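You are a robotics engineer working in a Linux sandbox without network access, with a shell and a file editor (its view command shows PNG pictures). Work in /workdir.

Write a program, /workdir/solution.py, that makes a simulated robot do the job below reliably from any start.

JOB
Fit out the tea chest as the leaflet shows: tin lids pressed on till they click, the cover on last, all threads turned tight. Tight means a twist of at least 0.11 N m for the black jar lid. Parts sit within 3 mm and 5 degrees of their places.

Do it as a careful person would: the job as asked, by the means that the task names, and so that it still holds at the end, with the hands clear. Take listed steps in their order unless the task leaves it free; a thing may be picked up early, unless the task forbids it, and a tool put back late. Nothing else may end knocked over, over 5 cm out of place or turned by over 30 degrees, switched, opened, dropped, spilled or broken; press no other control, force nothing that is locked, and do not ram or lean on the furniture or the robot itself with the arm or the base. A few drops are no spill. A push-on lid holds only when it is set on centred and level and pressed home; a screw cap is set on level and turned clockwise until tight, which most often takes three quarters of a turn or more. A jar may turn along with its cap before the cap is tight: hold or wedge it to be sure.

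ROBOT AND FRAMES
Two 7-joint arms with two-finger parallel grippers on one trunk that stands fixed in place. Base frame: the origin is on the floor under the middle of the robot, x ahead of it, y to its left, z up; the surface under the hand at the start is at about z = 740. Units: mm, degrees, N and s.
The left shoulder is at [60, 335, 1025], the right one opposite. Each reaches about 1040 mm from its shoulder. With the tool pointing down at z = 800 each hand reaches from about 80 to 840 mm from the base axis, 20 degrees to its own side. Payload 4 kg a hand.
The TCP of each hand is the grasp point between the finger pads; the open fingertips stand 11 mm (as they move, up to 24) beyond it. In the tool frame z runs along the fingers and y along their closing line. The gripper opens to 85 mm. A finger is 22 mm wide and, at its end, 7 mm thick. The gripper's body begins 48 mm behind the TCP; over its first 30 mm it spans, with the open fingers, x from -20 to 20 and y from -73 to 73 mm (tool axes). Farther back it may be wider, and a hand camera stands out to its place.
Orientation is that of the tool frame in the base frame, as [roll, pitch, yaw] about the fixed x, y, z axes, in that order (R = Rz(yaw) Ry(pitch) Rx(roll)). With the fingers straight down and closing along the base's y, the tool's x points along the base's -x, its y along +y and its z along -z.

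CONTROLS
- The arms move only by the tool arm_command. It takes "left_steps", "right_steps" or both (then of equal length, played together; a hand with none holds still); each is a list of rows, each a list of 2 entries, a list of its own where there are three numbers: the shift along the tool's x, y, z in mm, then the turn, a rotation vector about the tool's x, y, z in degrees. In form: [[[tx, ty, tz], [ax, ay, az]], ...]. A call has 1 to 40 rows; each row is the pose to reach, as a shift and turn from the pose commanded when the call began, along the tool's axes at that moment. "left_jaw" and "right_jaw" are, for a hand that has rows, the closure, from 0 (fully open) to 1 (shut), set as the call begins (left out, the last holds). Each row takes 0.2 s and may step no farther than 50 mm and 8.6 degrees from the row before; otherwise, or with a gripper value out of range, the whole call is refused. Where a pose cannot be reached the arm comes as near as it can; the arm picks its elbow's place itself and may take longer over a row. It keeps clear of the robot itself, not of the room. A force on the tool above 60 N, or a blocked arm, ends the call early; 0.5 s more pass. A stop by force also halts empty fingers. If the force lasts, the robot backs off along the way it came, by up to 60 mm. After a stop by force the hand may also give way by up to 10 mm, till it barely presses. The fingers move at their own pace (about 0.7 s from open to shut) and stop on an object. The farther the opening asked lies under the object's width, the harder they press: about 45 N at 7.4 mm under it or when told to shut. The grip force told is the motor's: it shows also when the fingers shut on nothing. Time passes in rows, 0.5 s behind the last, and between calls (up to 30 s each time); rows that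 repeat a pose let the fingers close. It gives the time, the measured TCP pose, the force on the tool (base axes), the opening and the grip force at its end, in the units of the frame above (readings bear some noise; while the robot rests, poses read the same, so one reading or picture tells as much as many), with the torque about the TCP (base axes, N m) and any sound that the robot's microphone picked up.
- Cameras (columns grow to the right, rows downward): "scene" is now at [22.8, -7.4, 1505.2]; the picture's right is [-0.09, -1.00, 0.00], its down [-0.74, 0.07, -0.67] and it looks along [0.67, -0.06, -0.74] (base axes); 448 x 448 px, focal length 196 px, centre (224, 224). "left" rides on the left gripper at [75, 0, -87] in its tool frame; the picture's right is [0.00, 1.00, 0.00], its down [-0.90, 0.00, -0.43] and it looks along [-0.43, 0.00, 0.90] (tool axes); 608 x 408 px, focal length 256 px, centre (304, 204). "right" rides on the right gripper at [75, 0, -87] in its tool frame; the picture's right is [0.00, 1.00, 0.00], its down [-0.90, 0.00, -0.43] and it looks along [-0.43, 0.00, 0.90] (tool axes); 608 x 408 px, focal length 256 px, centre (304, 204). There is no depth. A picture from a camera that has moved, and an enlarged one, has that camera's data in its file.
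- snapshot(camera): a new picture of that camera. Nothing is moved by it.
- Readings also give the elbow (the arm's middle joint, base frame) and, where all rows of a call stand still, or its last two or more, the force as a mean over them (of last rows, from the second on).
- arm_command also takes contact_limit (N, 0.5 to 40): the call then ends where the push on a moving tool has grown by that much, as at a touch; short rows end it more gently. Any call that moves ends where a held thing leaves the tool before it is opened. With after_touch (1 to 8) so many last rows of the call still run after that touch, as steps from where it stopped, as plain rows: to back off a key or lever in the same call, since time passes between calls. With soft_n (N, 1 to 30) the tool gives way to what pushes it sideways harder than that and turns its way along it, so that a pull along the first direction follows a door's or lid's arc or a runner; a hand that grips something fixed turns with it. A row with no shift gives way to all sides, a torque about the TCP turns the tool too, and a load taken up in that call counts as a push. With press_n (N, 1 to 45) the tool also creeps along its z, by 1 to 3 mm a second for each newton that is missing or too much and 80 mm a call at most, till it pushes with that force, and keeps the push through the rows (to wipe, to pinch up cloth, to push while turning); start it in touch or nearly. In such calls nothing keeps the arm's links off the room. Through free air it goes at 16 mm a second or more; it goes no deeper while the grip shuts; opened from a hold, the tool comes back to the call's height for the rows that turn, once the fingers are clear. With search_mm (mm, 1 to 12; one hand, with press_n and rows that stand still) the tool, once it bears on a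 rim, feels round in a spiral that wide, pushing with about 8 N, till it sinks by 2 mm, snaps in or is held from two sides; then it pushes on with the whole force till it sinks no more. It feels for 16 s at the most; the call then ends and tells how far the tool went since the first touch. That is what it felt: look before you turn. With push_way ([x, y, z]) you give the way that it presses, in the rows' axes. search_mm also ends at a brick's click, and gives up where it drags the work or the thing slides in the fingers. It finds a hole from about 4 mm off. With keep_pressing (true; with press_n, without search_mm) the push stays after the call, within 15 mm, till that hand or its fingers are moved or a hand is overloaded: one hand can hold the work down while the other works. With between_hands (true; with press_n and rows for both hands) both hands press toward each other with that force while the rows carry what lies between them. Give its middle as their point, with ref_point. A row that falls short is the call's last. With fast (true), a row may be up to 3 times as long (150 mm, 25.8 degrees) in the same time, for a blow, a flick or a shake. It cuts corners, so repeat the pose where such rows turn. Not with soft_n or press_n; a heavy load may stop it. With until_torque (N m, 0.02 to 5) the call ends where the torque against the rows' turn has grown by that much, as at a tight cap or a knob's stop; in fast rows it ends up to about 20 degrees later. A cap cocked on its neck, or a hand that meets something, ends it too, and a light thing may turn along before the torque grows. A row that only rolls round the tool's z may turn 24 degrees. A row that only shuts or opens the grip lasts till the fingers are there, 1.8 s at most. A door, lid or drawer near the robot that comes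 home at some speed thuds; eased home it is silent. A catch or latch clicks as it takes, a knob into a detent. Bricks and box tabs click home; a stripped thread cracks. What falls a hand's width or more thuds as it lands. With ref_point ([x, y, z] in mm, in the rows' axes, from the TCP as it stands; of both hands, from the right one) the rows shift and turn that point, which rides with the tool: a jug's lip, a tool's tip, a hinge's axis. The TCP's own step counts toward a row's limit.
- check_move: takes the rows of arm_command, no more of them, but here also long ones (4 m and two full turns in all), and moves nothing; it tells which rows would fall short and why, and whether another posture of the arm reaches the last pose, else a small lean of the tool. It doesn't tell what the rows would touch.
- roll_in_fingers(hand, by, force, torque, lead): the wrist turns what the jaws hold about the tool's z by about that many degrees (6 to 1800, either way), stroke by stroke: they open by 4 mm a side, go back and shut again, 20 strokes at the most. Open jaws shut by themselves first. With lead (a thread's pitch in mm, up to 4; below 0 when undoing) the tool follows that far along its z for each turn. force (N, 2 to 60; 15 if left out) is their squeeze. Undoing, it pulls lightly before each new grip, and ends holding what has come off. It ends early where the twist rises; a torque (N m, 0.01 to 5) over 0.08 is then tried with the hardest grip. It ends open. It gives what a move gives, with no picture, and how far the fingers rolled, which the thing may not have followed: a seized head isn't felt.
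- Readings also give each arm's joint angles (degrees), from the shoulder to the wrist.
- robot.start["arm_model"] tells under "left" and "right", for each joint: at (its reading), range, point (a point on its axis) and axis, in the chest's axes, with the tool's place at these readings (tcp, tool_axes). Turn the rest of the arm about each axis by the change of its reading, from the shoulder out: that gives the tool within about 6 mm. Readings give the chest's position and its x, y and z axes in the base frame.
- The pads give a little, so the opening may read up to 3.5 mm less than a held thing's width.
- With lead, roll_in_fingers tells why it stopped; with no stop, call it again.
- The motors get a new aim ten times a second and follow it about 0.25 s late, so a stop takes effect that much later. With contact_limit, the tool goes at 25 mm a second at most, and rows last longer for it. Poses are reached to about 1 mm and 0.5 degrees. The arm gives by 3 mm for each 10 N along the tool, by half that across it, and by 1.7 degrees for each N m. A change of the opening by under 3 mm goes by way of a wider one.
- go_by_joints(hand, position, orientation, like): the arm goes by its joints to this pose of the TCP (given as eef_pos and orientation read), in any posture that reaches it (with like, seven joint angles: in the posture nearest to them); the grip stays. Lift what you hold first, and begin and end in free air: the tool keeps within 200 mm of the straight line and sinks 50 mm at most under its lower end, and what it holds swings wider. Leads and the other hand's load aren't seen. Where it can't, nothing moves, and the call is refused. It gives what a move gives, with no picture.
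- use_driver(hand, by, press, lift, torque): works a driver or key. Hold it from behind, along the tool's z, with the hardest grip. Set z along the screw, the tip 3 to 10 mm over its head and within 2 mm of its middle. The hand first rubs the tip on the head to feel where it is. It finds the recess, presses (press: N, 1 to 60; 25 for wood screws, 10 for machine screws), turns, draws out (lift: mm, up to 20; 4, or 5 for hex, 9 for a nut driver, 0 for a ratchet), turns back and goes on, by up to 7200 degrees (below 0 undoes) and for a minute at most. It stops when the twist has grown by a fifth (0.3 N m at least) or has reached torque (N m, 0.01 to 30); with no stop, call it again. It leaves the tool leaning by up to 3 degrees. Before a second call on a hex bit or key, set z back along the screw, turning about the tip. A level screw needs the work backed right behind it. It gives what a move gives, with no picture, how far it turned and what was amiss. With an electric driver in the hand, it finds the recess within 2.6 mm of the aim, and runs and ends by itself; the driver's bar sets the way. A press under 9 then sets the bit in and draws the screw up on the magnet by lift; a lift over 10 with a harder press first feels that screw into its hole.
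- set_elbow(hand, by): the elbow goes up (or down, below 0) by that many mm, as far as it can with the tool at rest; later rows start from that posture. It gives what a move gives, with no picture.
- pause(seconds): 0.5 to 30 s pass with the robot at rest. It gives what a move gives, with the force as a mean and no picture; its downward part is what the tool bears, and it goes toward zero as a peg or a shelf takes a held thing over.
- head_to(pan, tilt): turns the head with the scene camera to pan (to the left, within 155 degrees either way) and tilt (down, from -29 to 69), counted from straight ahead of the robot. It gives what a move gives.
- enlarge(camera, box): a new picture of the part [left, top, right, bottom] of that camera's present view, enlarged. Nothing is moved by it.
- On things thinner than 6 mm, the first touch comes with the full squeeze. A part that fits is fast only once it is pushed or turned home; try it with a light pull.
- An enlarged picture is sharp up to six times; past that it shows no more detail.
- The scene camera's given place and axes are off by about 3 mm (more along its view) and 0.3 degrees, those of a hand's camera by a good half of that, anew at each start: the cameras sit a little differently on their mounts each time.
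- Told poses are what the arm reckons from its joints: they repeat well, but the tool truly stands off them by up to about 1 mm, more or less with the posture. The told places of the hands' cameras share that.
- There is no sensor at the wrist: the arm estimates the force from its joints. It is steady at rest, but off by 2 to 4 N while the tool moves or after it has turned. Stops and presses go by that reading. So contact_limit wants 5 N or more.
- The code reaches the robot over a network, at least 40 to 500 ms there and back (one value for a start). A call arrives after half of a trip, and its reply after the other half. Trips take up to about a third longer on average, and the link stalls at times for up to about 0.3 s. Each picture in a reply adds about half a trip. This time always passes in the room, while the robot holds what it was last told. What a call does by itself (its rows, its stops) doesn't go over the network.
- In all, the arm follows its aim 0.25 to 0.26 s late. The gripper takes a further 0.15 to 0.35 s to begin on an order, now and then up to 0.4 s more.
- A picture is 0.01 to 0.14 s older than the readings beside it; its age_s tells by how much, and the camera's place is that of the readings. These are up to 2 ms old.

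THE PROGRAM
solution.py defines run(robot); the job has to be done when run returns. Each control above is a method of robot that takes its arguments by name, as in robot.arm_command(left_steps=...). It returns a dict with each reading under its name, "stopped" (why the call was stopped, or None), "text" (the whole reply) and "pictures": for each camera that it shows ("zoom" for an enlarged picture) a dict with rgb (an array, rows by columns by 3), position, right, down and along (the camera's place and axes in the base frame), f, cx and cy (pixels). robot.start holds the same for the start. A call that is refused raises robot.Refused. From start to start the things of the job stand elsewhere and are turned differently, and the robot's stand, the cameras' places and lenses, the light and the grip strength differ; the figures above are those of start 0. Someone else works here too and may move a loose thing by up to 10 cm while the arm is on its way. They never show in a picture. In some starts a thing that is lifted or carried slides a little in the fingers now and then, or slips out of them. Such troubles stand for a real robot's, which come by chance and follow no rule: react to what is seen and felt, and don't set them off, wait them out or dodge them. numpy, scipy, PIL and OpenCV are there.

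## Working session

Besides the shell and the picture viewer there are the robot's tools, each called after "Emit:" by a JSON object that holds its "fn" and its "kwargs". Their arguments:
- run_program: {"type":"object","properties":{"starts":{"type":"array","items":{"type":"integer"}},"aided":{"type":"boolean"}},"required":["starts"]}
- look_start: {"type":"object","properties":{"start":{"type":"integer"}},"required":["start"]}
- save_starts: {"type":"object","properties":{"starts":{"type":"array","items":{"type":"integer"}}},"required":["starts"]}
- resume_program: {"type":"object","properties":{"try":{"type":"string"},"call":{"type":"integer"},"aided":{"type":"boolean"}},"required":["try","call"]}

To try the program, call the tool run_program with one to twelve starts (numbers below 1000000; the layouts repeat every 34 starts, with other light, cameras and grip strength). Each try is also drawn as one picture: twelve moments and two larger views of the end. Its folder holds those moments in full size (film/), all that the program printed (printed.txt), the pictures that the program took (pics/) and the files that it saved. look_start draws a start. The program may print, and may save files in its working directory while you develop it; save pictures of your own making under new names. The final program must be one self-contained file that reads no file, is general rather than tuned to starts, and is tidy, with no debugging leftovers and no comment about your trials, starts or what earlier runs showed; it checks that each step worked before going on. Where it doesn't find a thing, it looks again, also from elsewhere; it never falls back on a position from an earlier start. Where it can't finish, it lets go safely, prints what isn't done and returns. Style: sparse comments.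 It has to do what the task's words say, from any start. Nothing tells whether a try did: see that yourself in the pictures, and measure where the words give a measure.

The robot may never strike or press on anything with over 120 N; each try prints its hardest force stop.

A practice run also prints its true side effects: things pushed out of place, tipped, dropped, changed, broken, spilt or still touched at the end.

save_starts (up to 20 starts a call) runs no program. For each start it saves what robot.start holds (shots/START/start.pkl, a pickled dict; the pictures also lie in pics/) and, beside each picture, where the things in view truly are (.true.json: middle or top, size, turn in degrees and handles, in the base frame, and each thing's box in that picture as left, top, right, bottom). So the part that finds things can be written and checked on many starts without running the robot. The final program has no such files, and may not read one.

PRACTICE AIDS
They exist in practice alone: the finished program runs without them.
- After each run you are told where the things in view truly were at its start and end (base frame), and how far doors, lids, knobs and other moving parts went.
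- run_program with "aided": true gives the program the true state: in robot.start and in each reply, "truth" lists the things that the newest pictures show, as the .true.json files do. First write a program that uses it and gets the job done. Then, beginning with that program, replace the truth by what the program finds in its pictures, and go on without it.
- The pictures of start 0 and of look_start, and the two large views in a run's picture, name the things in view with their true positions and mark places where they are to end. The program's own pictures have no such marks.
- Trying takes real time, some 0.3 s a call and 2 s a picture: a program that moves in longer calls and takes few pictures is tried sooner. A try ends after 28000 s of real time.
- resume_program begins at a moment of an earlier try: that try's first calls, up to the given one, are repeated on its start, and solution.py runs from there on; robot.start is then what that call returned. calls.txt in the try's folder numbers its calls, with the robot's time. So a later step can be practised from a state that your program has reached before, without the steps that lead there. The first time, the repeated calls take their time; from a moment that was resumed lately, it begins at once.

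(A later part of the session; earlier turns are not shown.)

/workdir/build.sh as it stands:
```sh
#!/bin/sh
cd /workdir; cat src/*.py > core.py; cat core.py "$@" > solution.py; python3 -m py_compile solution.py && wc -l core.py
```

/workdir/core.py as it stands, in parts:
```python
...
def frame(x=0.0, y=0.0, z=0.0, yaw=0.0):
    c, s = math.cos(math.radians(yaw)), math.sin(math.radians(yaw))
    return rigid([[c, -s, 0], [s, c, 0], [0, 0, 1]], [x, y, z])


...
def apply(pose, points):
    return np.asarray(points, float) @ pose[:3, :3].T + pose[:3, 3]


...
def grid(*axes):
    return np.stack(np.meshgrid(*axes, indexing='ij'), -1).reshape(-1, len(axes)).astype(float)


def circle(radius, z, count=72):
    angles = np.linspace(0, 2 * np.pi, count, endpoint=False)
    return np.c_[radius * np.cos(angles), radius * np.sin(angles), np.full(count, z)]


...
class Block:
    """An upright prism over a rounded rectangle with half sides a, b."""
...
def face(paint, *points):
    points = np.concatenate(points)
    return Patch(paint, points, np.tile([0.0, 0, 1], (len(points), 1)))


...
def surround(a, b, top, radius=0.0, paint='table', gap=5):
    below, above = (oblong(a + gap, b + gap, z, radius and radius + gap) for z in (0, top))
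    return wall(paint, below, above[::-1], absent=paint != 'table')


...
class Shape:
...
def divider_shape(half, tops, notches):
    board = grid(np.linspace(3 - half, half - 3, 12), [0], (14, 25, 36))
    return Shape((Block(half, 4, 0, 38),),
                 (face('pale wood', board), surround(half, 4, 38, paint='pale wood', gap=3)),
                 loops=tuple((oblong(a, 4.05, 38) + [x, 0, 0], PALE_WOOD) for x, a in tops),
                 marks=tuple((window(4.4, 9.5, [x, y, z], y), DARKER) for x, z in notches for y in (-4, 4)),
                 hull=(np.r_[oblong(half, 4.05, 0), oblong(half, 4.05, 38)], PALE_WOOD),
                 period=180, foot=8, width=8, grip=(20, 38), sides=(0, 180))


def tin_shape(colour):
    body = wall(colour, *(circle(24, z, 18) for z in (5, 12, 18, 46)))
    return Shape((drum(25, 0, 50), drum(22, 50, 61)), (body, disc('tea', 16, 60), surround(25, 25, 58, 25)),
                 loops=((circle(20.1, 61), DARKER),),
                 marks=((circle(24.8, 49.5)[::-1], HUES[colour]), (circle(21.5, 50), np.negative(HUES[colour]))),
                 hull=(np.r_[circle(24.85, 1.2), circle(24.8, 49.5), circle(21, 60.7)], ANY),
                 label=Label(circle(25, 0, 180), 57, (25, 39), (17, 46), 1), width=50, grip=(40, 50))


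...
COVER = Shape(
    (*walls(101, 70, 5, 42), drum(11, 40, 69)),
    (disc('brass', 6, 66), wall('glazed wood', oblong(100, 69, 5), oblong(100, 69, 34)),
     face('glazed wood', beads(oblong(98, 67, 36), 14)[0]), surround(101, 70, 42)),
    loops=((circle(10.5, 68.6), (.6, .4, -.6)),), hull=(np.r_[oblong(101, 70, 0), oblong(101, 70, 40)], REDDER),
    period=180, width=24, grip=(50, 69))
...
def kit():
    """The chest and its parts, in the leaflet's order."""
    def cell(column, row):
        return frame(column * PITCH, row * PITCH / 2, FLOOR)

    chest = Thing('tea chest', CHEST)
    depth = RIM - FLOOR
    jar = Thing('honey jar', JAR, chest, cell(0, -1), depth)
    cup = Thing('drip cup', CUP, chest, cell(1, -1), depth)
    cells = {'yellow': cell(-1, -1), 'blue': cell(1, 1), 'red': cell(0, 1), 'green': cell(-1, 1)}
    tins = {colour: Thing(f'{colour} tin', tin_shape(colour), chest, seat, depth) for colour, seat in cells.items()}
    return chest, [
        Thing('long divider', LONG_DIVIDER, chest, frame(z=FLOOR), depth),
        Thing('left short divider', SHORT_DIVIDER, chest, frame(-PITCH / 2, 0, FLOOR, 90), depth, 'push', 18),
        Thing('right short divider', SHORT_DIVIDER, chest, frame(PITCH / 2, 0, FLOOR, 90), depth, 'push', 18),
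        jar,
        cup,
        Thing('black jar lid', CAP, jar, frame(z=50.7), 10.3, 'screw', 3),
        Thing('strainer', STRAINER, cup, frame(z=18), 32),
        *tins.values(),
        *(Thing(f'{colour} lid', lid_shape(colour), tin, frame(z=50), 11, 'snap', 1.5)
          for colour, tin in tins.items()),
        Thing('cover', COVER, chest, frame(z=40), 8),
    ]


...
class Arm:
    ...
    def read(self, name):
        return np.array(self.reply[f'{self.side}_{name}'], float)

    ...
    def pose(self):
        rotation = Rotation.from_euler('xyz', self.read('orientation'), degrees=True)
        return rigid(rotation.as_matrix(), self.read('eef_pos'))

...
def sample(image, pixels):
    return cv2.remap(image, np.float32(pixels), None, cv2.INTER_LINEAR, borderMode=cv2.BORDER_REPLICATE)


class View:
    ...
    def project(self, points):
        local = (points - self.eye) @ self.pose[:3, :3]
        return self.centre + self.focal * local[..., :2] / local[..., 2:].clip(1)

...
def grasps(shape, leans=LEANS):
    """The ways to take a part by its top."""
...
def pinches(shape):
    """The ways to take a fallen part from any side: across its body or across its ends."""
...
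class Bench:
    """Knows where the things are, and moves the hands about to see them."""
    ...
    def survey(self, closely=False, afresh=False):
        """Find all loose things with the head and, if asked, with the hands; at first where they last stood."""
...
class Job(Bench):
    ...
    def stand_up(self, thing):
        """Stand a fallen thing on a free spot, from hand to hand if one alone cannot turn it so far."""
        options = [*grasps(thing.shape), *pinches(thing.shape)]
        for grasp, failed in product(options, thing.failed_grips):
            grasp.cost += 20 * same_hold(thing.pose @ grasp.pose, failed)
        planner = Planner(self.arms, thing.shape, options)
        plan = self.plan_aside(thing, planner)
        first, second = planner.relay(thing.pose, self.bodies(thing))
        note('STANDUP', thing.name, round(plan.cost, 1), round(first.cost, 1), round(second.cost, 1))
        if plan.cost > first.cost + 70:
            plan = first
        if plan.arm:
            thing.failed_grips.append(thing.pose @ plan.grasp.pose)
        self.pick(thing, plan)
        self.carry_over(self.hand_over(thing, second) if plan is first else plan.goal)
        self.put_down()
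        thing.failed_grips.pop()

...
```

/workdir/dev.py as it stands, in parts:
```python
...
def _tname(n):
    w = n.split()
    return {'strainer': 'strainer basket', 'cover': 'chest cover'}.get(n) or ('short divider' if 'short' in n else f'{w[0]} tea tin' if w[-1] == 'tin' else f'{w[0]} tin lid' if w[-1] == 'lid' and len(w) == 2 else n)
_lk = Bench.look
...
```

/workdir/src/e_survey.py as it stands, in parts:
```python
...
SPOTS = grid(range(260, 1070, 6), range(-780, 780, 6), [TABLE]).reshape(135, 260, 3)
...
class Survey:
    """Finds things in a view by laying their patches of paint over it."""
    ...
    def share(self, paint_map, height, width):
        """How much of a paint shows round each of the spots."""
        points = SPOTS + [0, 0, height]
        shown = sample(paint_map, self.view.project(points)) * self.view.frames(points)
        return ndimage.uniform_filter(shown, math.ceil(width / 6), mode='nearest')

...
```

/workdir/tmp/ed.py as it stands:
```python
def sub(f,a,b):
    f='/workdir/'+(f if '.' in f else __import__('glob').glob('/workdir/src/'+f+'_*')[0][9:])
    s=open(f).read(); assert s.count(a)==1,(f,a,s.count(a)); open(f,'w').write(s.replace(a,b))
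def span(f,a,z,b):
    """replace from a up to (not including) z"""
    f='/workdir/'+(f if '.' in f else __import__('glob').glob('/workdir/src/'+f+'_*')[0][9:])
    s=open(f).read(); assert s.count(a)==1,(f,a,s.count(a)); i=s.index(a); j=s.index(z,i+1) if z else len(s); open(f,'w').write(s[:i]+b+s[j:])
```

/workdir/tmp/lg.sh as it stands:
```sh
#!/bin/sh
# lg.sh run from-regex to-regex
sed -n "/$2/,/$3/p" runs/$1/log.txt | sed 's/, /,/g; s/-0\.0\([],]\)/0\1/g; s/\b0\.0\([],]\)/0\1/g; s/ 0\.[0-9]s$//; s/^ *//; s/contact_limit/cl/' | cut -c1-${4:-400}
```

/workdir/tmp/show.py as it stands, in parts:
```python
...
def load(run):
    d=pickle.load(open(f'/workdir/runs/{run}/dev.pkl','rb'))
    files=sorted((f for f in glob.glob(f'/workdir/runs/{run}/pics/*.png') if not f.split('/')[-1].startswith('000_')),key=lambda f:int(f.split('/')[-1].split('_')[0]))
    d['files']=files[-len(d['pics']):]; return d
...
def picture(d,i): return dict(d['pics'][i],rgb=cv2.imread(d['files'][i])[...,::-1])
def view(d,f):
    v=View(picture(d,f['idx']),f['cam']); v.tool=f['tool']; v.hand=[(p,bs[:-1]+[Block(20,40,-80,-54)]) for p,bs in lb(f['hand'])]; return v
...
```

```bash
cd /workdir && ls runs/030_start51/pics | head -14; tmp/lg.sh 030_start51 'PLAN long' 'CHECKPOINT left short' 150 | grep -E "fit|TROU|EXAM|PLAN"; cd tmp; python3 - <<'EOF'
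import cv2,glob,numpy as np
f=sorted(glob.glob('/workdir/runs/030_start51/pics/*.png'))
print(len(f))
ims=[cv2.imread(x) for x in f[:12]]
print([i.shape for i in ims])
EOF
```

```text
000_left.json
000_left.png
000_right.json
000_right.png
000_scene.json
000_scene.png
004_scene.json
004_scene.png
005_zoom.json
005_zoom.png
006_zoom.json
006_zoom.png
007_zoom.json
007_zoom.png
PLAN long divider 7.6 left 0
fit3 p8 long divider d [-4.61,2.64,4.87,0,0,-1.31] at [616.3,193.3,752.9] 120.1 share 0.62 n 266 
fit4 p9 long divider d [-2.81,0.07,1.3,0,0,-0.02] at [616.4,192.9,749.3] 120.1 share 0.58 n 238 
fit5 p10 long divider d [-0.76,0.88,1.37,0,0,-0.04] at [615.7,192.3,749.4] 120.1 share 0.53 n 211 
fit6 p10 long divider HELD d [-0.6,-0.01,-0.45,0,-1.92,-0.02] at [614.7,194.2,748.5] 120.1 share 0.53 n 211 
fit7 p10 long divider HELD d [-0.6,-0.01,-0.43,0,-1.89,-0.02] at [614.7,194.2,748.5] 120.1 share 0.57 n 204 
fit8 p10 long divider HELD d [-0.26,0,-1.68,0,-10.93,0.03] at [615.5,192.7,749.7] 120.1 share 0.53 n 224 
fit9 p10 long divider HELD d [-1.76,0.02,1.06,0,3.44,0] at [612.4,198.0,747.3] 120.1 share 0.56 n 160 
fit10 p10 long divider HELD d [0.07,0.01,0.43,-0.03,-2.07,-0.59] at [620.7,183.9,749.5] 120.7 share 0.30 n 264 BAD
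fit11 p10 long divider HELD d [-4.59,0.13,-0.77,0.02,2.06,-0.16] at [607.8,205.7,750.9] 120.2 share 0.43 n 142 BAD
fit12 p11 long divider HELD d [-0.46,-0.02,0.2,0,-0.44,-0.03] at [615.1,195.3,827.9] 120.1 share 0.47 n 208 BAD
fit13 p11 long divider HELD d [2.76,-0.01,-0.03,0,-0.01,-0.03] at [616.9,192.4,828.1] 120.1 share 0.48 n 213 
fit14 p11 long divider HELD d [-2.63,-0.01,-1.72,0,-8.96,0.02] at [614.9,195.8,829.8] 120.1 share 0.48 n 236 
fit15 p11 long divider HELD d [7.31,-0.03,1.86,-0.01,-2.35,0.23] at [615.8,194.2,827.5] 119.9 share 0.27 n 201 BAD
fit16 p11 long divider HELD d [-1.57,0.02,0.67,-0.03,-6.82,-0.4] at [618.8,189.1,828.1] 120.5 share 0.36 n 263 BAD
fit17 p11 long divider HELD d [6.55,0.13,1.36,0.05,2.59,-0.46] at [613.6,197.5,829.3] 120.6 share 0.26 n 191 BAD
TROUBLE the long divider sits askew in the fingers
fit18 p12 long divider HELD d [0.12,-0.01,-0.39,0,0.25,0] at [615.0,193.9,836.7] 120.1 share 0.48 n 208 
fit19 p12 long divider HELD d [2.17,-0.02,-0.28,0,0.21,-0.02] at [616.1,192.1,836.6] 120.1 share 0.48 n 208 
fit20 p12 long divider HELD d [-1.88,0.03,-1.39,0,-8.94,0.09] at [614.7,194.4,837.7] 120.0 share 0.48 n 236 
fit21 p12 long divider HELD d [0.05,-0.01,1.7,0,5.14,-0.03] at [613.3,196.8,835.1] 120.1 share 0.42 n 198 BAD
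fit22 p12 long divider HELD d [-2.46,-0.06,0.59,-0.04,-7.03,-0.46] at [617.8,189.3,836.4] 120.6 share 0.32 n 263 BAD
fit23 p12 long divider HELD d [7.03,0.15,1.37,0.03,2.1,-0.22] at [613.2,196.6,837.6] 120.3 share 0.23 n 195 BAD
EXAMINED long divider [616. 197.] 4 0.0 0 False
EXAMINED long divider [716. 210.] 4 0.0 0 False
EXAMINED long divider [578. 252.] 4 0.0 0 False
EXAMINED long divider [606.  48.] 0 0.0 0 False
PLAN long divider 6.7 left 0
fit24 p39 long divider d [0.58,2.27,6.66,0,0,-1.2] at [613.4,196.4,754.7] 119.5 share 0.65 n 254 
fit25 p40 long divider d [3.29,-0.03,2.64,0,0,0.08] at [613.5,196.5,750.6] 119.6 share 0.72 n 228 
fit26 p41 long divider d [1.42,-0.64,2.18,0,0,-0.55] at [613.9,196.9,750.2] 119.1 share 0.70 n 192 
fit27 p41 long divider HELD d [1.05,-0.03,-1.63,0,0.64,0.03] at [613.8,197.2,749.6] 119.0 share 0.65 n 209 
fit28 p41 long divider HELD d [0.9,0.01,-3.73,0,-1.02,0] at [614.3,196.4,751.7] 119.1 share 0.64 n 214 
fit29 p41 long divider HELD d [1.16,0.01,0.7,0,-8.1,0.02] at [612.9,198.7,747.5] 119.0 share 0.70 n 189 
fit30 p41 long divider HELD d [1.1,0.01,-3.73,0,10.06,-0.01] at [614.4,196.2,751.7] 119.1 share 0.72 n 191 
fit31 p41 long divider HELD d [-0.98,0.1,2.42,-0.03,-8.36,-0.38] at [611.3,201.8,747.0] 119.4 share 0.47 n 207 BAD
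fit32 p41 long divider HELD d [3.1,0.19,0.83,0,1.05,0.56] at [618.4,189.1,748.8] 118.5 share 0.39 n 187 BAD
fit33 p42 long divider HELD d [0.12,-0.06,-0.09,0,-0.92,-0.03] at [613.8,196.5,829.5] 119.0 share 0.60 n 215 
fit34 p42 long divider HELD d [0.07,-0.06,-0.83,-0.01,-1.52,-0.03] at [613.9,196.2,830.2] 119.0 share 0.61 n 210 
fit35 p42 long divider HELD d [0.11,0.04,2.25,0,-6.76,-0.2] at [612.4,199.0,827.6] 119.2 share 0.48 n 244 
fit36 p42 long divider HELD d [0.3,-0.07,-2.0,-0.01,8.21,-0.02] at [614.3,195.5,831.3] 119.0 share 0.66 n 199 
fit37 p42 long divider HELD d [-1.55,-0.02,1.72,-0.05,-9.11,-0.43] at [611.1,201.3,829.4] 119.4 share 0.33 n 266 BAD
fit38 p42 long divider HELD d [1.41,0.02,0.39,-0.02,1.27,0.49] at [618.0,188.9,830.0] 118.6 share 0.43 n 191 BAD
fit39 p43 long divider HELD d [0.02,-0.03,-0.42,0,-0.6,-0.07] at [606.4,48.7,829.4] 87.6 share 0.61 n 215 
fit40 p43 long divider HELD d [-0.12,-0.06,-2.04,-0.01,-1.81,-0.04] at [606.3,48.0,831.0] 87.5 share 0.64 n 210 
fit41 p43 long divider HELD d [0.66,0.06,2.58,-0.01,-1.21,-0.38] at [606.6,54.5,827.5] 87.8 share 0.45 n 244 BAD
fit42 p43 long divider HELD d [0.13,-0.07,-2.09,-0.01,8.96,-0.04] at [606.3,47.7,831.0] 87.5 share 0.68 n 200 
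fit43 p43 long divider HELD d [0.77,-0.06,-0.86,-0.02,-9.07,-0.49] at [606.6,56.4,831.6] 87.9 share 0.32 n 250 BAD
fit44 p43 long divider HELD d [5.57,0,-1.49,-0.01,8.23,0.29] at [606.3,47.2,830.7] 87.2 share 0.52 n 191 
fit45 p44 tea chest d [0.07,0.18,-0.4,0,0,0.11] at [605.6,47.8,739.6] 87.6 share 0.85 n 593 
fit46 p45 tea chest d [-0.12,0.26,-0.64,0,0,-0.05] at [605.4,47.8,739.4] 87.6 share 0.80 n 545 
fit47 p46 long divider HELD d [0.44,0.03,-0.56,0.01,1.56,0.49] at [605.5,51.0,830.4] 86.9 share 0.37 n 215 BAD
fit48 p46 long divider HELD d [0.89,-0.05,-3.34,-0.01,14.68,-0.13] at [605.6,57.3,834.7] 87.5 share 0.60 n 221 
fit49 p46 long divider HELD d [-1.35,-0.08,-2.56,-0.01,4.19,-0.1] at [605.5,55.8,834.2] 87.5 share 0.50 n 250 
fit50 p46 long divider HELD d [2.1,0.15,1.11,-0.01,2.7,0.85] at [605.4,47.6,828.5] 86.6 share 0.39 n 193 BAD
fit51 p46 long divider HELD d [-1.49,-0.02,-1.84,-0.01,-6.8,-0.15] at [605.6,56.1,833.7] 87.5 share 0.52 n 242 
fit52 p46 long divider HELD d [5.41,0.08,-1.69,-0.03,10.15,1.02] at [605.3,48.8,831.5] 86.4 share 0.43 n 193 BAD
fit53 p47 long divider HELD d [-0.12,0.04,-0.14,0,1.7,-0.01] at [606.1,50.4,829.7] 87.4 share 0.54 n 234 
fit54 p47 long divider HELD d [-3.4,-0.02,-0.99,-0.02,0.53,0.06] at [605.9,47.0,831.2] 87.4 share 0.57 n 237 
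fit55 p47 long divider HELD d [-1.64,0.1,2.38,0,-8.31,-0.06] at [606.1,49.1,827.8] 87.5 share 0.58 n 253 
fit56 p47 long divider HELD d [-4.18,-0.02,-1.13,0,11.53,0.03] at [605.8,45.9,831.5] 87.4 share 0.56 n 211 
fit57 p47 long divider HELD d [-2.62,-0.03,0.51,-0.09,-5.27,-0.78] at [606.0,54.4,832.3] 88.2 share 0.50 n 262 
fit58 p47 long divider HELD d [-4.23,0,-2.48,-0.02,-0.62,0.91] at [605.4,36.1,833.1] 86.4 share 0.40 n 188 BAD
fit59 p48 tea chest d [-0.53,-0.11,-0.83,0,0,-0.02] at [605.5,47.6,739.2] 87.5 share 0.82 n 598 
fit60 p49 tea chest d [-0.6,0.27,-1.03,0,0,-0.1] at [605.2,47.7,739.0] 87.4 share 0.73 n 511 
fit61 p50 tea chest d [-0.91,-0.13,-0.72,0,0,0.07] at [605.3,47.7,739.3] 87.5 share 0.78 n 794 
fit62 p51 long divider d [-2.02,0.29,3.62,0,0,-0.18] at [605.3,46.3,753.6] 87.2 share 0.57 n 129 
fit63 p52 tea chest d [-0.56,-0.11,-0.54,0,0,-0.01] at [605.4,47.8,739.5] 87.5 share 0.78 n 759 
fit64 p53 long divider d [4.91,0.14,1.26,0,0,0.03] at [605.3,47.8,751.3] 87.2 share 0.54 n 134 
270
[(408, 608, 3), (408, 608, 3), (448, 448, 3), (448, 448, 3), (448, 448, 3), (448, 448, 3), (448, 448, 3), (448, 448, 3), (448, 448, 3), (448, 448, 3), (408, 608, 3), (408, 608, 3)]
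```

```bash
cd /workdir && tmp/lg.sh 030_start53 'CHECKPOINT cover call' 'CHECKPOINT cover 4' 230 | grep -v FOUND; tmp/lg.sh 030_start53 'CHECKPOINT honey jar call' 'LABEL honey' 200 | grep -E "fit|TROU|EXAM"; grep -m17 FOUND runs/030_start53/log.txt | tail -3;  grep -B3 -A2 "did not get" runs/030_start52/log.txt | cut -c1-400
```

```text
CHECKPOINT cover call 405
PLAN cover 34.0 left 25
#406 t767.3 r  22 {'jaw': 0.0} [480.3,-529.9,1081.2] F [-1.0,-1.6,-0.2] w 85.2 0.1 q [11,74,-4,85,15]
#407 t772.7 l  20 {'jaw': 0.55} [838.6,152.9,865.3] F [-2.5,-3.5,-1.3] w 38.1 0.0 q [14,45,-19,50,14]
fit184 p172 cover d [-1.39,-2.63,0.4,0,0,-0.14] at [844.3,149.0,740.4] -2.4 share 0.77 n 210 
#409 t774.7 l  4  [836.7,152.2,839.7] F [-2.0,-5.4,-0.8] w 38.1 0.2 q [13,47,-19,47,15]
#410 t777.0 l  8 {'cl': 8} [836.5,151.9,815.2] F [-0.5,0.1,0.1] w 38.1 0.0 q [13,49,-20,44,15]
fit185 p173 cover d [0.08,-0.11,0.13,0,0,0.02] at [844.4,148.9,740.1] -2.4 share 0.76 n 199 
#412 t778.9 l  1 {'jaw': 0.84} [836.6,151.9,815.5] F [-1.0,-0.1,0.1] w 23.9 22.0 q [13,49,-20,44,15]
fit186 p174 cover d [0.11,0.42,0.22,0,0,-0.02] at [844.5,149.3,740.2] -2.4 share 0.83 n 197 
fit187 p174 cover HELD d [0.09,0.04,-0.18,0.04,0,0.02] at [844.5,149.3,740.2] -2.4 share 0.82 n 197 
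fit188 p174 cover HELD d [0.09,0.04,-0.18,0.04,0,0.02] at [844.5,149.3,740.2] -2.4 share 0.82 n 197 
#414 t781.9 l  8  [837.3,152.4,903.3] F [-0.7,0.6,-4.6] w 23.9 22.3 q [14,42,-18,55,13]
fit189 p175 cover HELD d [-0.24,0.06,0.2,0.03,0.21,0.06] at [845.2,149.4,827.5] -2.4 share 0.84 n 197 
fit190 p175 cover HELD d [-0.24,0.06,0.2,0.03,0.21,0.06] at [845.2,149.4,827.5] -2.4 share 0.84 n 197 
#416 t785.1 l  22  [735.8,121.5,902.5] F [-0.9,1.6,0.1] w 13.9 0.0 q [9,71,-18,40,25] stopped in row 10 (left hand): the held thing left the tool; the commanded pose is now the measured one
TROUBLE the left arm did not get through
#417 t786.3 l  1 {'jaw': 0.72} [736.6,122.8,902.3] F [-0.7,1.8,0.1] w 23.9 0.1 q [9,71,-18,40,24]
#418 t787.2 l  1  [736.7,122.8,902.4] F [-0.8,1.9,0] w 23.9 0.1 q [9,71,-18,40,24]
CHECKPOINT cover 1 call 418
#419 t792.8 l  19 {'jaw': 0.0} [479.8,530.7,1081.7] F [-0.2,3.2,-0.2] w 85.2 0.0 q [25,74,-9,85,33]
#427 t801.3 l  21 {'jaw': 0.0} [712.6,242.9,934.5] F [2.9,5.2,0.6] w 85.2 0.1 q [43,39,-35,91,-114]
#430 t811.6 l  39 {'jaw': 0.0} [673.4,111.4,935.8] F [4.9,5.3,1.3] w 85.2 0.2 q [-3,42,2,84,129]
#433 t819.0 l  22 {'jaw': 0.0} [841.4,109.2,936.3] F [-0.4,0.5,1.1] w 85.2 0.0 q [12,42,-24,53,27]
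fit191 p184 cover d [0,0,0,0,0,0] at [759.1,156.2,739.7] -179.7 share 0.81 n 318 
EXAMINED cover [760. 159.] 4 0.67 848 (array([759.2,156.4,774.2]),0)
PLAN cover 16.8 left 10
#436 t854.9 l  11 {'jaw': 0.55} [756.5,155.9,865.5] F [0,3.0,0.5] w 37.5 0.0 q [24,45,-20,68,-6]
fit192 p189 cover d [-0.67,0,0.33,0,0,-0.04] at [759.8,156.3,740.3] -179.7 share 0.72 n 240 
#438 t856.9 l  4  [756.2,155.9,839.4] F [-0.3,2.0,0.9] w 37.5 0.1 q [24,47,-20,65,-5]
#439 t859.2 l  8 {'cl': 8} [756.5,156.1,814.8] F [1.2,0.8,0.1] w 37.5 0.0 q [23,48,-20,62,-5]
fit193 p190 cover d [-0.25,0.22,0.09,0,0,0] at [760.0,156.1,740.1] -179.7 share 0.85 n 202 
#441 t860.9 l  1 {'jaw': 0.84} [756.6,156.1,815.2] F [1.2,0.7,0.4] w 23.9 21.8 q [23,48,-20,62,-5]
fit194 p191 cover d [-0.03,-0.24,0.13,0,0,0.03] at [760.0,156.3,740.1] -179.7 share 0.84 n 202 
fit195 p191 cover HELD d [0.16,0.07,-0.25,0.05,-0.14,-0.01] at [759.9,156.3,740.3] -179.7 share 0.85 n 201 
fit196 p191 cover HELD d [0.16,0.07,-0.25,0.05,-0.14,-0.01] at [759.9,156.3,740.3] -179.7 share 0.85 n 201 
#443 t864.0 l  8  [756.6,156.1,903.8] F [0.1,0.3,-1.4] w 13.6 0.1 q [25,40,-20,74,-6] stopped in row 8 (left hand): the held thing left the tool; the commanded pose is now the measured one
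TROUBLE the left arm did not get through
#444 t865.3 l  1 {'jaw': 0.72} [756.6,156.0,903.6] F [0.2,0.7,-1.2] w 23.6 0.0 q [25,40,-20,74,-6]
#445 t866.2 l  1  [756.6,156.0,903.7] F [-0.1,0.8,-1.1] w 23.6 0.0 q [25,40,-20,74,-6]
CHECKPOINT cover 2 call 445
#446 t871.5 l  19 {'jaw': 0.0} [480.4,530.3,1078.8] F [0.5,2.0,0.6] w 85.2 0.1 q [37,75,-14,86,6]
#454 t880.0 l  19 {'jaw': 0.0} [700.9,232.2,935.6] F [2.4,4.6,0.9] w 85.2 0.2 q [52,44,-42,91,-126]
#457 t890.2 l  40 {'jaw': 0.0} [675.9,113.8,936.1] F [4.6,5.1,1.3] w 85.2 0.0 q [1,41,-1,84,131]
#458 t891.1 l  1 {'jaw': 0.0} [675.8,113.7,936.5] F [4.4,5.3,1.1] w 85.2 0.1 q [1,41,-1,84,131]
#461 t898.1 l  22 {'jaw': 0.0} [843.1,112.5,937.3] F [0.2,-0.6,-0.8] w 85.2 0.2 q [17,42,-29,54,30]
fit197 p200 cover d [0,0,0,0,0,0] at [760.3,163.1,748.3] 174.4 share 0.67 n 319 
EXAMINED cover [769. 163.] 4 0.75 876 (array([760. ,159.2,782.5]),6)
STANDUP cover 12.7 10.5 46.8
PLAN cover 12.7 left 6
#464 t934.0 l  11 {'jaw': 0.78} [711.9,162.8,864.4] F [1.4,2.6,-0.2] w 18.9 0.0 q [23,38,-14,82,40]
fit198 p205 cover d [-0.66,0.06,0.8,0,0,0.12] at [761.0,162.9,749.0] 174.5 share 0.70 n 230 
#466 t936.0 l  4  [712.4,163.9,835.6] F [2.4,1.9,-0.7] w 18.9 0.0 q [23,41,-14,78,40]
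#467 t938.1 l  13 {'cl': 8} [712.6,164.1,817.5] F [-0.5,0.6,1.7] w 18.9 0.1 q [22,42,-14,76,40] TOUCH
TROUBLE the fingers met something over the cover
#468 t939.4 l  1 {'jaw': 0.66} [712.7,164.1,817.4] F [0,0.7,0.5] w 28.8 0.1 q [22,43,-14,76,40]
#469 t941.3 l  6  [712.1,164.1,864.3] F [-0.1,-1.3,-1.9] w 28.8 0.0 q [22,39,-13,81,40]
CHECKPOINT cover 3 call 469
#470 t946.4 l  18 {'jaw': 0.0} [480.0,530.3,1080.1] F [-1.8,-1.1,-1.8] w 85.2 0.1 q [34,74,-12,86,52]
#478 t956.2 l  25 {'jaw': 0.0} [701.0,231.3,935.0] F [-0.5,1.9,0.2] w 85.2 0.0 q [58,44,-47,93,-124]
#481 t966.2 l  40 {'jaw': 0.0} [674.6,116.5,936.3] F [2.8,4.0,1.0] w 85.2 0.1 q [9,43,-7,83,134]
#482 t967.1 l  1 {'jaw': 0.0} [675.9,115.7,935.0] F [2.1,3.9,1.2] w 85.2 0.0 q [9,41,-7,85,134]
#485 t973.7 l  22 {'jaw': 0.0} [844.3,112.6,935.4] F [-2.4,-1.2,-1.1] w 85.2 0.0 q [25,42,-37,56,32]
fit199 p214 cover d [0,0,0,0,0,0] at [760.4,163.2,748.4] 174.4 share 0.78 n 320 
EXAMINED cover [769. 163.] 4 0.76 876 (array([760.2,159.3,782.6]),7)
STANDUP cover 13.2 13.1 52.5
PLAN cover 13.2 left 7
#488 t1009.1 l  11 {'jaw': 0.78} [712.2,164.0,865.7] F [-1.7,-0.2,-0.5] w 18.9 0.0 q [36,38,-25,84,0]
fit200 p219 cover d [-0.84,0.01,0.41,0,0,0.04] at [761.3,163.1,748.8] 174.5 share 0.50 n 213 
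#490 t1011.0 l  4  [713.5,164.4,834.5] F [-1.9,0.2,-0.3] w 18.9 0.1 q [37,40,-27,81,0]
#491 t1013.2 l  13 {'cl': 8} [713.4,163.3,817.3] F [-0.1,-0.7,1.5] w 18.9 0.0 q [37,41,-27,79,0] TOUCH
TROUBLE the fingers met something over the cover
#492 t1014.5 l  1 {'jaw': 0.66} [712.9,163.7,817.2] F [0.4,-0.8,0.1] w 28.8 0.0 q [37,42,-27,78,0]
#493 t1016.4 l  6  [712.7,163.8,864.7] F [0.9,-0.5,-0.2] w 28.8 0.0 q [37,39,-26,84,0]
CHECKPOINT cover 4 call 493
fit36 p37 honey jar d [-5.53,-4.81,-0.91,0,0,-24.11] at [762.7,-29.3,739.1] 60.3 share 0.14 n 145 BAD
TROUBLE the honey jar was not found
fit37 p45 honey jar d [-6.89,3.76,0.12,0,0,-16.3] at [753.7,-29.7,740.1] 68.1 share 0.13 n 141 BAD
TROUBLE the honey jar was not found
fit38 p54 honey jar d [0,0,0,0,0,0] at [787.0,-44.3,740.0] -41.2 share 0.85 n 171 
EXAMINED honey jar [758. -23.] 4 0.86 730 (array([787.1,-44.5,770.5]),0)
fit39 p59 honey jar d [0.14,-0.28,-0.44,0,0,-0.47] at [787.0,-44.7,739.6] -41.6 share 0.95 n 170 
FOUND [497. 448.] 0 0.8
FOUND [761. -23.] 84 0.55
FOUND [ 387. -194.] 0 0.68
    fit58 p50 drip cup HELD d [-4.96, -0.06, 1.42, 0.0, -8.7, 0.01] at [537.7, 452.9, 827.9] 0.0 share 0.36 n 248 BAD 0.1s
    fit59 p50 drip cup HELD d [2.73, -0.0, 1.07, 0.0, 6.54, 0.0] at [520.4, 448.2, 829.0] -0.0 share 0.32 n 248 BAD 0.1s
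  #119 t201.0 l  17  [617.7, 116.5, 888.0] F [0.8, -1.5, 1.3] w 40.5 0.0 q [-2, 65, 2, 68, -26] stopped in row 13 (left hand): the held thing left the tool; the commanded pose is now the measured one
TROUBLE the left arm did not get through
  #120 t202.3 l  1 {'jaw': 0.41} [618.8, 121.8, 888.0] F [0.0, 2.8, 0.1] w 50.4 0.0 q [-2, 65, 2, 68, -26]
  #121 t203.2 l  1  [618.8, 121.8, 888.0] F [0.7, 3.3, -0.7] w 50.4 0.0 q [-2, 65, 2, 68, -26]
```

```bash
cd /workdir && ls tmp | tr '\n' ' '; echo; cat tmp/show.py; ls shots | tr '\n' ' '; ls runs | tr '\n' ' '; cat runs/030_start51/pics/005_zoom.json; df -h . | tail -1
```

```text
aim.py all.png ba.py cal.py col.pkl col.py col2.py dims.py drop.py dz.py e.py e1.py e2.py e3.py ed.py err.py ev.py far.py fv.py gbj.py h2.py h3.py h4.py h5.py held.py hull.py inj.py lab.py lg.sh lim.py m.png m1.png m2.png maps.py meas.py meas2.py mode.py mont.py mp.py probe.py r.sh rad.py replay.py res.py res0.py s.py s.sh show.py slips.py src_v1 src_v2 sum.sh tab.py tc.py tf.py truth.py tsurvey.py tx.py u.py wall.py x.py xv.py yw.py yw2.py z.py 
"""show.py run fitno... : draws the fits (start red, result green)"""
import sys,pickle,glob,json; sys.path.insert(0,'/workdir')
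from core import *
def load(run):
    d=pickle.load(open(f'/workdir/runs/{run}/dev.pkl','rb'))
    files=sorted((f for f in glob.glob(f'/workdir/runs/{run}/pics/*.png') if not f.split('/')[-1].startswith('000_')),key=lambda f:int(f.split('/')[-1].split('_')[0]))
    d['files']=files[-len(d['pics']):]; return d
lb=lambda B:[(p,[Block(**b) for b in bs]) for p,bs in B]
def picture(d,i): return dict(d['pics'][i],rgb=cv2.imread(d['files'][i])[...,::-1])
def view(d,f):
    v=View(picture(d,f['idx']),f['cam']); v.tool=f['tool']; v.hand=[(p,bs[:-1]+[Block(20,40,-80,-54)]) for p,bs in lb(f['hand'])]; return v
_c,_p=kit(); SH={t.name:t.shape for t in (_c,*_p)}
def members(f): return [(p,SH[n] if h else replace(SH[n],hull=())) for p,n,h in f.get('members') or [(np.eye(4),f['name'],1)]]
def draw(v,shape,poses,bodies,text=''):
    im=np.ascontiguousarray((255*(v.rgb/max(120,np.percentile(v.rgb,99.5))).clip(0,1)**.75).astype(np.uint8))
    for pose,col in poses:
        P=apply(pose,group_model(shape if isinstance(shape,list) else [(np.eye(4),shape)],apply(inv(pose),v.eye))[0])
        for p in v.project(P[v.sees(P,bodies)]): cv2.circle(im,tuple(int(x) for x in np.rint(p*8)),8,col,-1,cv2.LINE_AA,3)
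    cv2.putText(im,text,(4,16),0,.55,(255,255,0),1); return im
def sheet(ims,cols=3,scale=1):
    ims=[cv2.resize(i,(608,408)) for i in ims]; cols=min(cols,len(ims))
    while len(ims)%cols: ims.append(ims[0]*0)
    im=np.vstack([np.hstack(ims[i:i+cols]) for i in range(0,len(ims),cols)])
    cv2.imwrite('/workdir/tmp/m.png',cv2.resize(im,None,fx=scale,fy=scale,interpolation=cv2.INTER_AREA)[...,::-1])
if __name__=='__main__':
    ims=[]
    for a in sys.argv[1:]:
        if 'start' in a: d=load(a); continue
        f=d['fits'][int(a)]; ims.append(draw(view(d,f),members(f),[(f['pose'],(255,0,0)),(f['out'],(0,255,0))],lb(f['bodies']),f"{a} {f['name']} {f['share']:.2f}"))
    sheet(ims,3,1 if len(ims)<3 else .8)
0 1 10 11 12 13 14 15 16 17 18 19 2 3 34 35 36 37 38 39 4 40 41 42 43 44 45 46 47 48 49 5 50 51 52 53 6 7 8 9 002_start0 003_start1 003_start11 003_start13 003_start16 003_start19 003_start2 003_start3 003_start4 003_start5 003_start6 003_start7 003_start8 004_start4 005_start4 006_start4 007_start4 009_start11 009_start14 009_start19 009_start2 009_start3 009_start6 009_start7 009_start9 010_start4 011_start4 012_start0 012_start1 012_start2 012_start3 012_start5 012_start6 013_start0 014_start0 015_start1 015_start10 015_start11 015_start12 015_start13 015_start2 015_start6 015_start7 015_start8 015_start9 016_start1 016_start14 016_start15 016_start16 016_start17 016_start18 016_start19 016_start34 016_start6 016_start8 017_start0 017_start3 017_start5 017_start9 018_start1 018_start10 018_start13 018_start4 018_start7 019_start35 019_start36 019_start37 019_start38 019_start39 019_start40 020_start41 020_start42 020_start43 020_start44 021_start41 022_start43 023_start42 024_start44 025_start45 025_start46 025_start47 025_start48 025_start49 025_start50 026_start48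 027_start49 028_start50 029_start36 030_start37 030_start51 030_start52 030_start53 030_start68 030_start69 031_start69 {"position": [23.7, -5.3, 1506.3], "right": [-0.0663, -0.9978, 0.0], "down": [-0.7276, 0.0483, -0.6843], "along": [0.6828, -0.0454, -0.7292], "f": 623.1, "cx": 706.7, "cy": 189.3, "age_s": 0.044}/dev/vda        252G  5.4G   76G   7% /
```

```bash
cd /workdir && cat tmp/truth.py | head -20; cat > tmp/ts.py <<'EOF'
"""offline first survey of all runs"""
import os; os.environ['OMP_NUM_THREADS']='1'
from show import *
import core,re
from multiprocessing import Pool
def truth(n):
    T={}
    for s in (n%34,n%34+34):
        for f in glob.glob(f'/workdir/shots/{s}/**/*.true.json',recursive=True):
            j=json.load(open(f)); j=j['things'] if isinstance(j,dict) else j
            for t in j: T[t['name'],tuple(t.get('centre',t.get('middle',())))]=t
    return list(T.values())
def tname(n):
    w=n.split()
    return {'strainer':'strainer basket','cover':'chest cover'}.get(n) or ('short divider' if 'short' in n else f'{w[0]} tea tin' if w[-1]=='tin' else f'{w[0]} tin lid' if w[-1]=='lid' and len(w)==2 else n)
class R:
    def __init__(s,d): s.d=d; s.i=-1; s.start=d['start']
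    def nxt(s): s.i+=1; return picture(s.d,s.i)
    def snapshot(s,camera): return dict(pictures={camera:s.nxt()})
    def enlarge(s,camera,box): return dict(pictures=dict(zoom=s.nxt()))
def bench(r):
    d=load(r); b=Bench(R(d)); b.rat=[]; core.note=lambda *w: b.rat.append(w); b.S=b.survey(); return b
def one(r):
    try: b=bench(r)
    except Exception as e: return r+' ERR '+repr(e),{}
    T=truth(int(r.split('start')[1])); out=[]; E={}
    for t in (b.chest,*b.parts):
        c=[x for x in T if x['name']==tname(t.name)]
        if t.pose is None: out.append(t.name+' MISSING'); continue
        if not c: continue
        e=min(norm(np.subtract(x['centre'][:2],t.pose[:2,3])) for x in c)
        k=[w[3] for w in b.rat if norm(w[1]-t.pose[:2,3])<1]; E[t.name]=(e,k[0])
        if e>13: out.append(f'{t.name} {e:.0f} {k}')
    return (r+' '+'; '.join(out) if out else ''),E
if __name__=='__main__':
    runs={}
    for r in sorted(os.listdir('/workdir/runs')):
        if r[:3] in '012 015 016 017 018 019 020 025 030'.split() or int(r[:3])>31 and 'FOUND' in open(f'/workdir/runs/{r}/log.txt').read()[:1500] and os.path.exists(f'/workdir/shots/{int(r[9:])%34}'): runs[r[3:]]=r
    with Pool(2) as P: res=P.map(one,sys.argv[1:] or list(runs.values()))
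    print(len(res),'runs'); print('\n'.join(r[0] for r in res if r[0]))
    for n in SH:
        v=np.array([r[1][n] for r in res if n in r[1]])
        if len(v): print(n,'err',np.percentile(v[:,0],[50,100]).round(),'rating',np.percentile(v[:,1],[0,10,50]).round(2))
EOF
cd tmp; time python3 ts.py
```

```text
import json,glob,numpy as np
def truth(s):
    T={}
    for f in sorted(glob.glob(f'/workdir/shots/{s}/pics/*.true.json'),reverse=True):
        k=0
        for t in json.load(open(f))['things']:
            n=t['name']
            if n=='short divider':
                if 'scene' not in f: continue
                n+=str(k); k+=1
            T.setdefault(n,t)
    return T
42 runs
017_start0 blue tin 19 [np.float64(0.45)]
015_start11 tea chest 13 [np.float64(0.84)]; long divider 14 [np.float64(0.96)]; left short divider 14 [np.float64(0.98)]; right short divider 14 [np.float64(0.96)]; strainer 18 [np.float64(0.84)]; yellow tin 13 [np.float64(0.81)]; yellow lid 13 [np.float64(0.81)]; blue lid 14 [np.float64(0.81)]; cover 15 [np.float64(0.88)]
015_start12 yellow lid 13 [np.float64(0.82)]; blue lid 15 [np.float64(0.87)]
018_start13 blue tin 14 [np.float64(0.89)]
016_start18 strainer 14 [np.float64(0.83)]
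019_start36 strainer 13 [np.float64(0.83)]; blue lid 13 [np.float64(0.67)]
030_start51 long divider 87 [np.float64(0.79)]; right short divider 56 [np.float64(0.91)]
030_start53 honey jar 34 [np.float64(0.55)]
030_start68 blue tin 16 [np.float64(0.48)]
030_start69 red tin 13 [np.float64(0.85)]; yellow lid 14 [np.float64(0.75)]; blue lid 15 [np.float64(0.86)]
tea chest err [ 5. 13.] rating [0.73 0.79 0.87]
long divider err [ 7. 87.] rating [0.79 0.82 0.91]
left short divider err [ 6. 14.] rating [0.87 0.9  0.94]
right short divider err [ 6. 56.] rating [0.88 0.9  0.92]
honey jar err [ 5. 34.] rating [0.5  0.57 0.85]
drip cup err [ 5. 12.] rating [0.85 0.89 0.92]
black jar lid err [2. 3.] rating [0.89 0.89 0.9 ]
strainer err [ 6. 18.] rating [0.8  0.8  0.84]
yellow tin err [ 5. 13.] rating [0.51 0.66 0.82]
blue tin err [ 5. 19.] rating [0.45 0.6  0.78]
red tin err [ 5. 13.] rating [0.67 0.71 0.83]
green tin err [ 5. 12.] rating [0.61 0.66 0.84]
yellow lid err [ 5. 14.] rating [0.74 0.79 0.86]
blue lid err [ 5. 15.] rating [0.64 0.83 0.88]
red lid err [ 5. 11.] rating [0.8  0.83 0.88]
green lid err [ 4. 13.] rating [0.88 0.89 0.92]
cover err [ 6. 15.] rating [0.68 0.77 0.88]
real	3m0.301s
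user	5m11.162s
sys	0m3.477s
```

```bash
cd /workdir/tmp && cat > e1.py <<'EOF'
from ed import *
sub('b','''    return Shape((Block(half, 4, 0, 38),),
                 (face('pale wood', board), surround(half, 4, 38, paint='pale wood', gap=3)),''','''    ends = [face('pale wood', grid([side * (half - 7), side * (half - 14)], [0], (26, 34))) for side in (-1, 1)]
    return Shape((Block(half, 4, 0, 38),),
                 (face('pale wood', board), *ends, surround(half, 4, 38, paint='pale wood', gap=3)),''')
sub('b','''(17, 46), 1), width=50, grip=(40, 50))''','''(17, 46), 1), width=50, grip=(40, 50),
                 sides=tuple(np.arange(7.5, 360, 15)))  # on the flats of its wall, or it would roll in the fingers''')
sub('h','''        options = [*grasps(thing.shape), *pinches(thing.shape)]
''','''        options = [*grasps(thing.shape), *(pinches(thing.shape) if thing.shape is not COVER else ())]
''')
EOF
python3 e1.py; ../build.sh dev.py; cat > tj.py <<'EOF'
from ts import *
ims=[]
for r,n in (a.split(':') for a in sys.argv[1:]):
    b=bench(r); s=b.S[0]; T=truth(int(r.split('start')[1])); t=next(t for t in b.parts if t.name==n); x=next(x for x in T if x['name']==tname(n))
    print([(w[1].tolist(),w[3]) for w in b.rat[1:4]])
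    c=s.view.project(np.array(x['centre'])).astype(int); im=np.uint8(s.view.rgb).copy()
    for P,col in ((t.pose,(255,0,0)),(frame(*x['centre'][:2],740+t.shape.foot,x['yaw']),(0,255,0))):
        for p in s.view.project(apply(P,t.shape.skin)): cv2.circle(im,tuple(int(v) for v in p),0,col,-1)
    cut=lambda a:cv2.resize(a[max(0,c[1]-60):c[1]+60,c[0]-80:c[0]+80],(400,300),interpolation=cv2.INTER_CUBIC)
    ims.append(np.hstack([cut(im)]+[cut(cv2.cvtColor(np.uint8(255*s.plain[p]),cv2.COLOR_GRAY2BGR)) for p in (t.shape.paint,'table')]))
cv2.imwrite('m.png',np.vstack(ims)[...,::-1])
EOF
python3 tj.py '030_start51:long divider' '030_start53:honey jar' '030_start68:blue tin'
```

```text
1896 core.py
[([668.0, 272.0], np.float64(0.76)), ([596.0, 229.0], np.float64(0.94)), ([633.0, 250.0], np.float64(0.88))]
[([683.0, 288.0], np.float64(0.83)), ([597.0, 288.0], np.float64(0.92)), ([639.0, 288.0], np.float64(0.91))]
[([559.0, 247.0], np.float64(0.95)), ([518.0, 238.0], np.float64(0.97)), ([477.0, 231.0], np.float64(0.94))]
```

View /workdir/tmp/m.png

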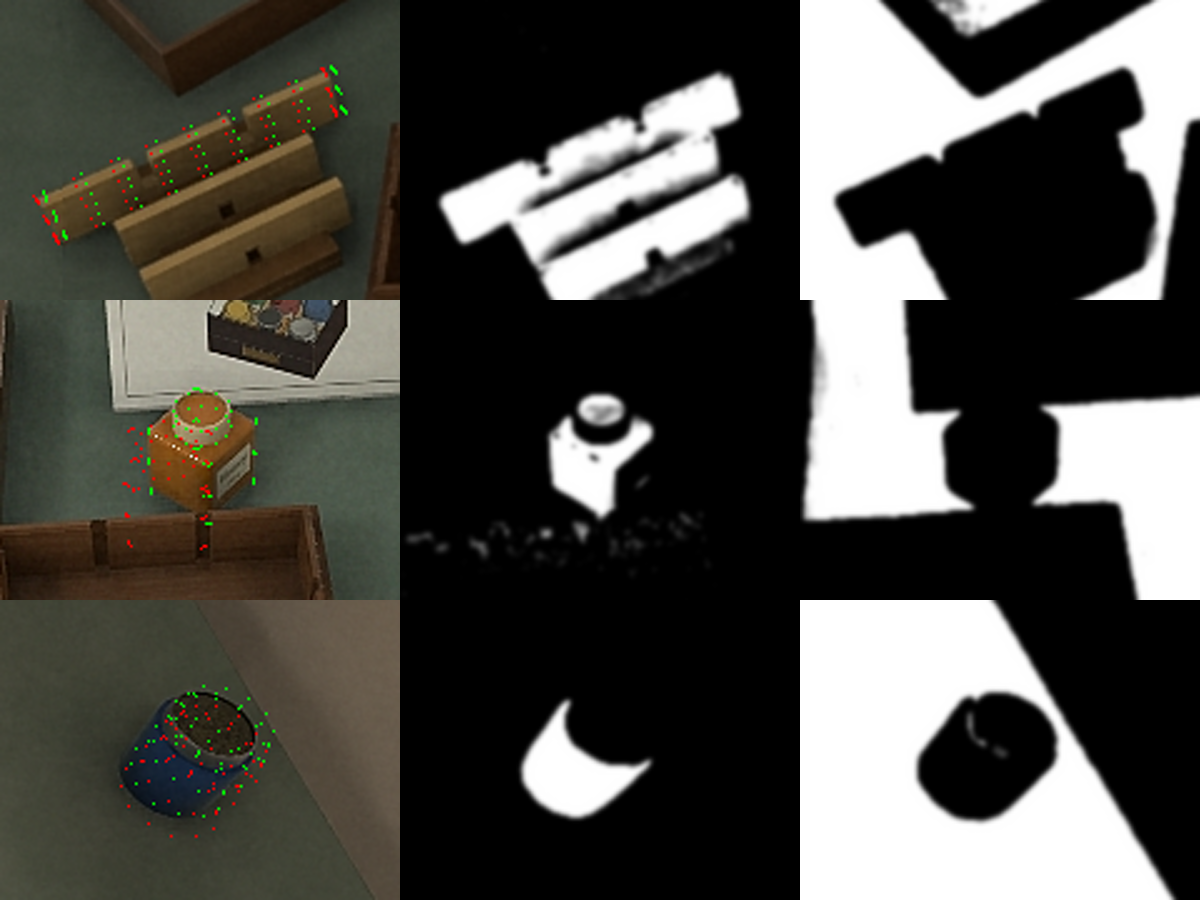

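```bash
cd /workdir/tmp && cat > ta.py <<'EOF'
from ts import *
def f(r):
    b=bench(r); s=Survey(b.S[0].view); T=truth(int(r.split('start')[1]))
    top=np.uint8(sample(s.view.rgb,s.view.project(SPOTS))); bare=s.share(s.maps['table'],0,40)>.7
    im=cv2.resize(top,None,fx=2,fy=2)
    for m,c in ((bare,(0,0,255)),(b.area,(255,255,0))):
        cs,_=cv2.findContours(cv2.resize(np.uint8(m),None,fx=2,fy=2,interpolation=0),cv2.RETR_LIST,cv2.CHAIN_APPROX_NONE); cv2.drawContours(im,cs,-1,c,1)
    for t in T: cv2.circle(im,(int((t['centre'][1]+780)/3),int((t['centre'][0]-260)/3)),2,(255,0,0),-1)
    return im[::-1,::-1,::-1]
with Pool(2) as P: I=P.map(f,sys.argv[1:])
cv2.imwrite('m.png',np.vstack([np.hstack(I[k:k+2]) for k in range(0,len(I),2)]))
EOF
python3 ta.py 030_start53 030_start68 030_start69 030_start51
```

```text
(no output)
```

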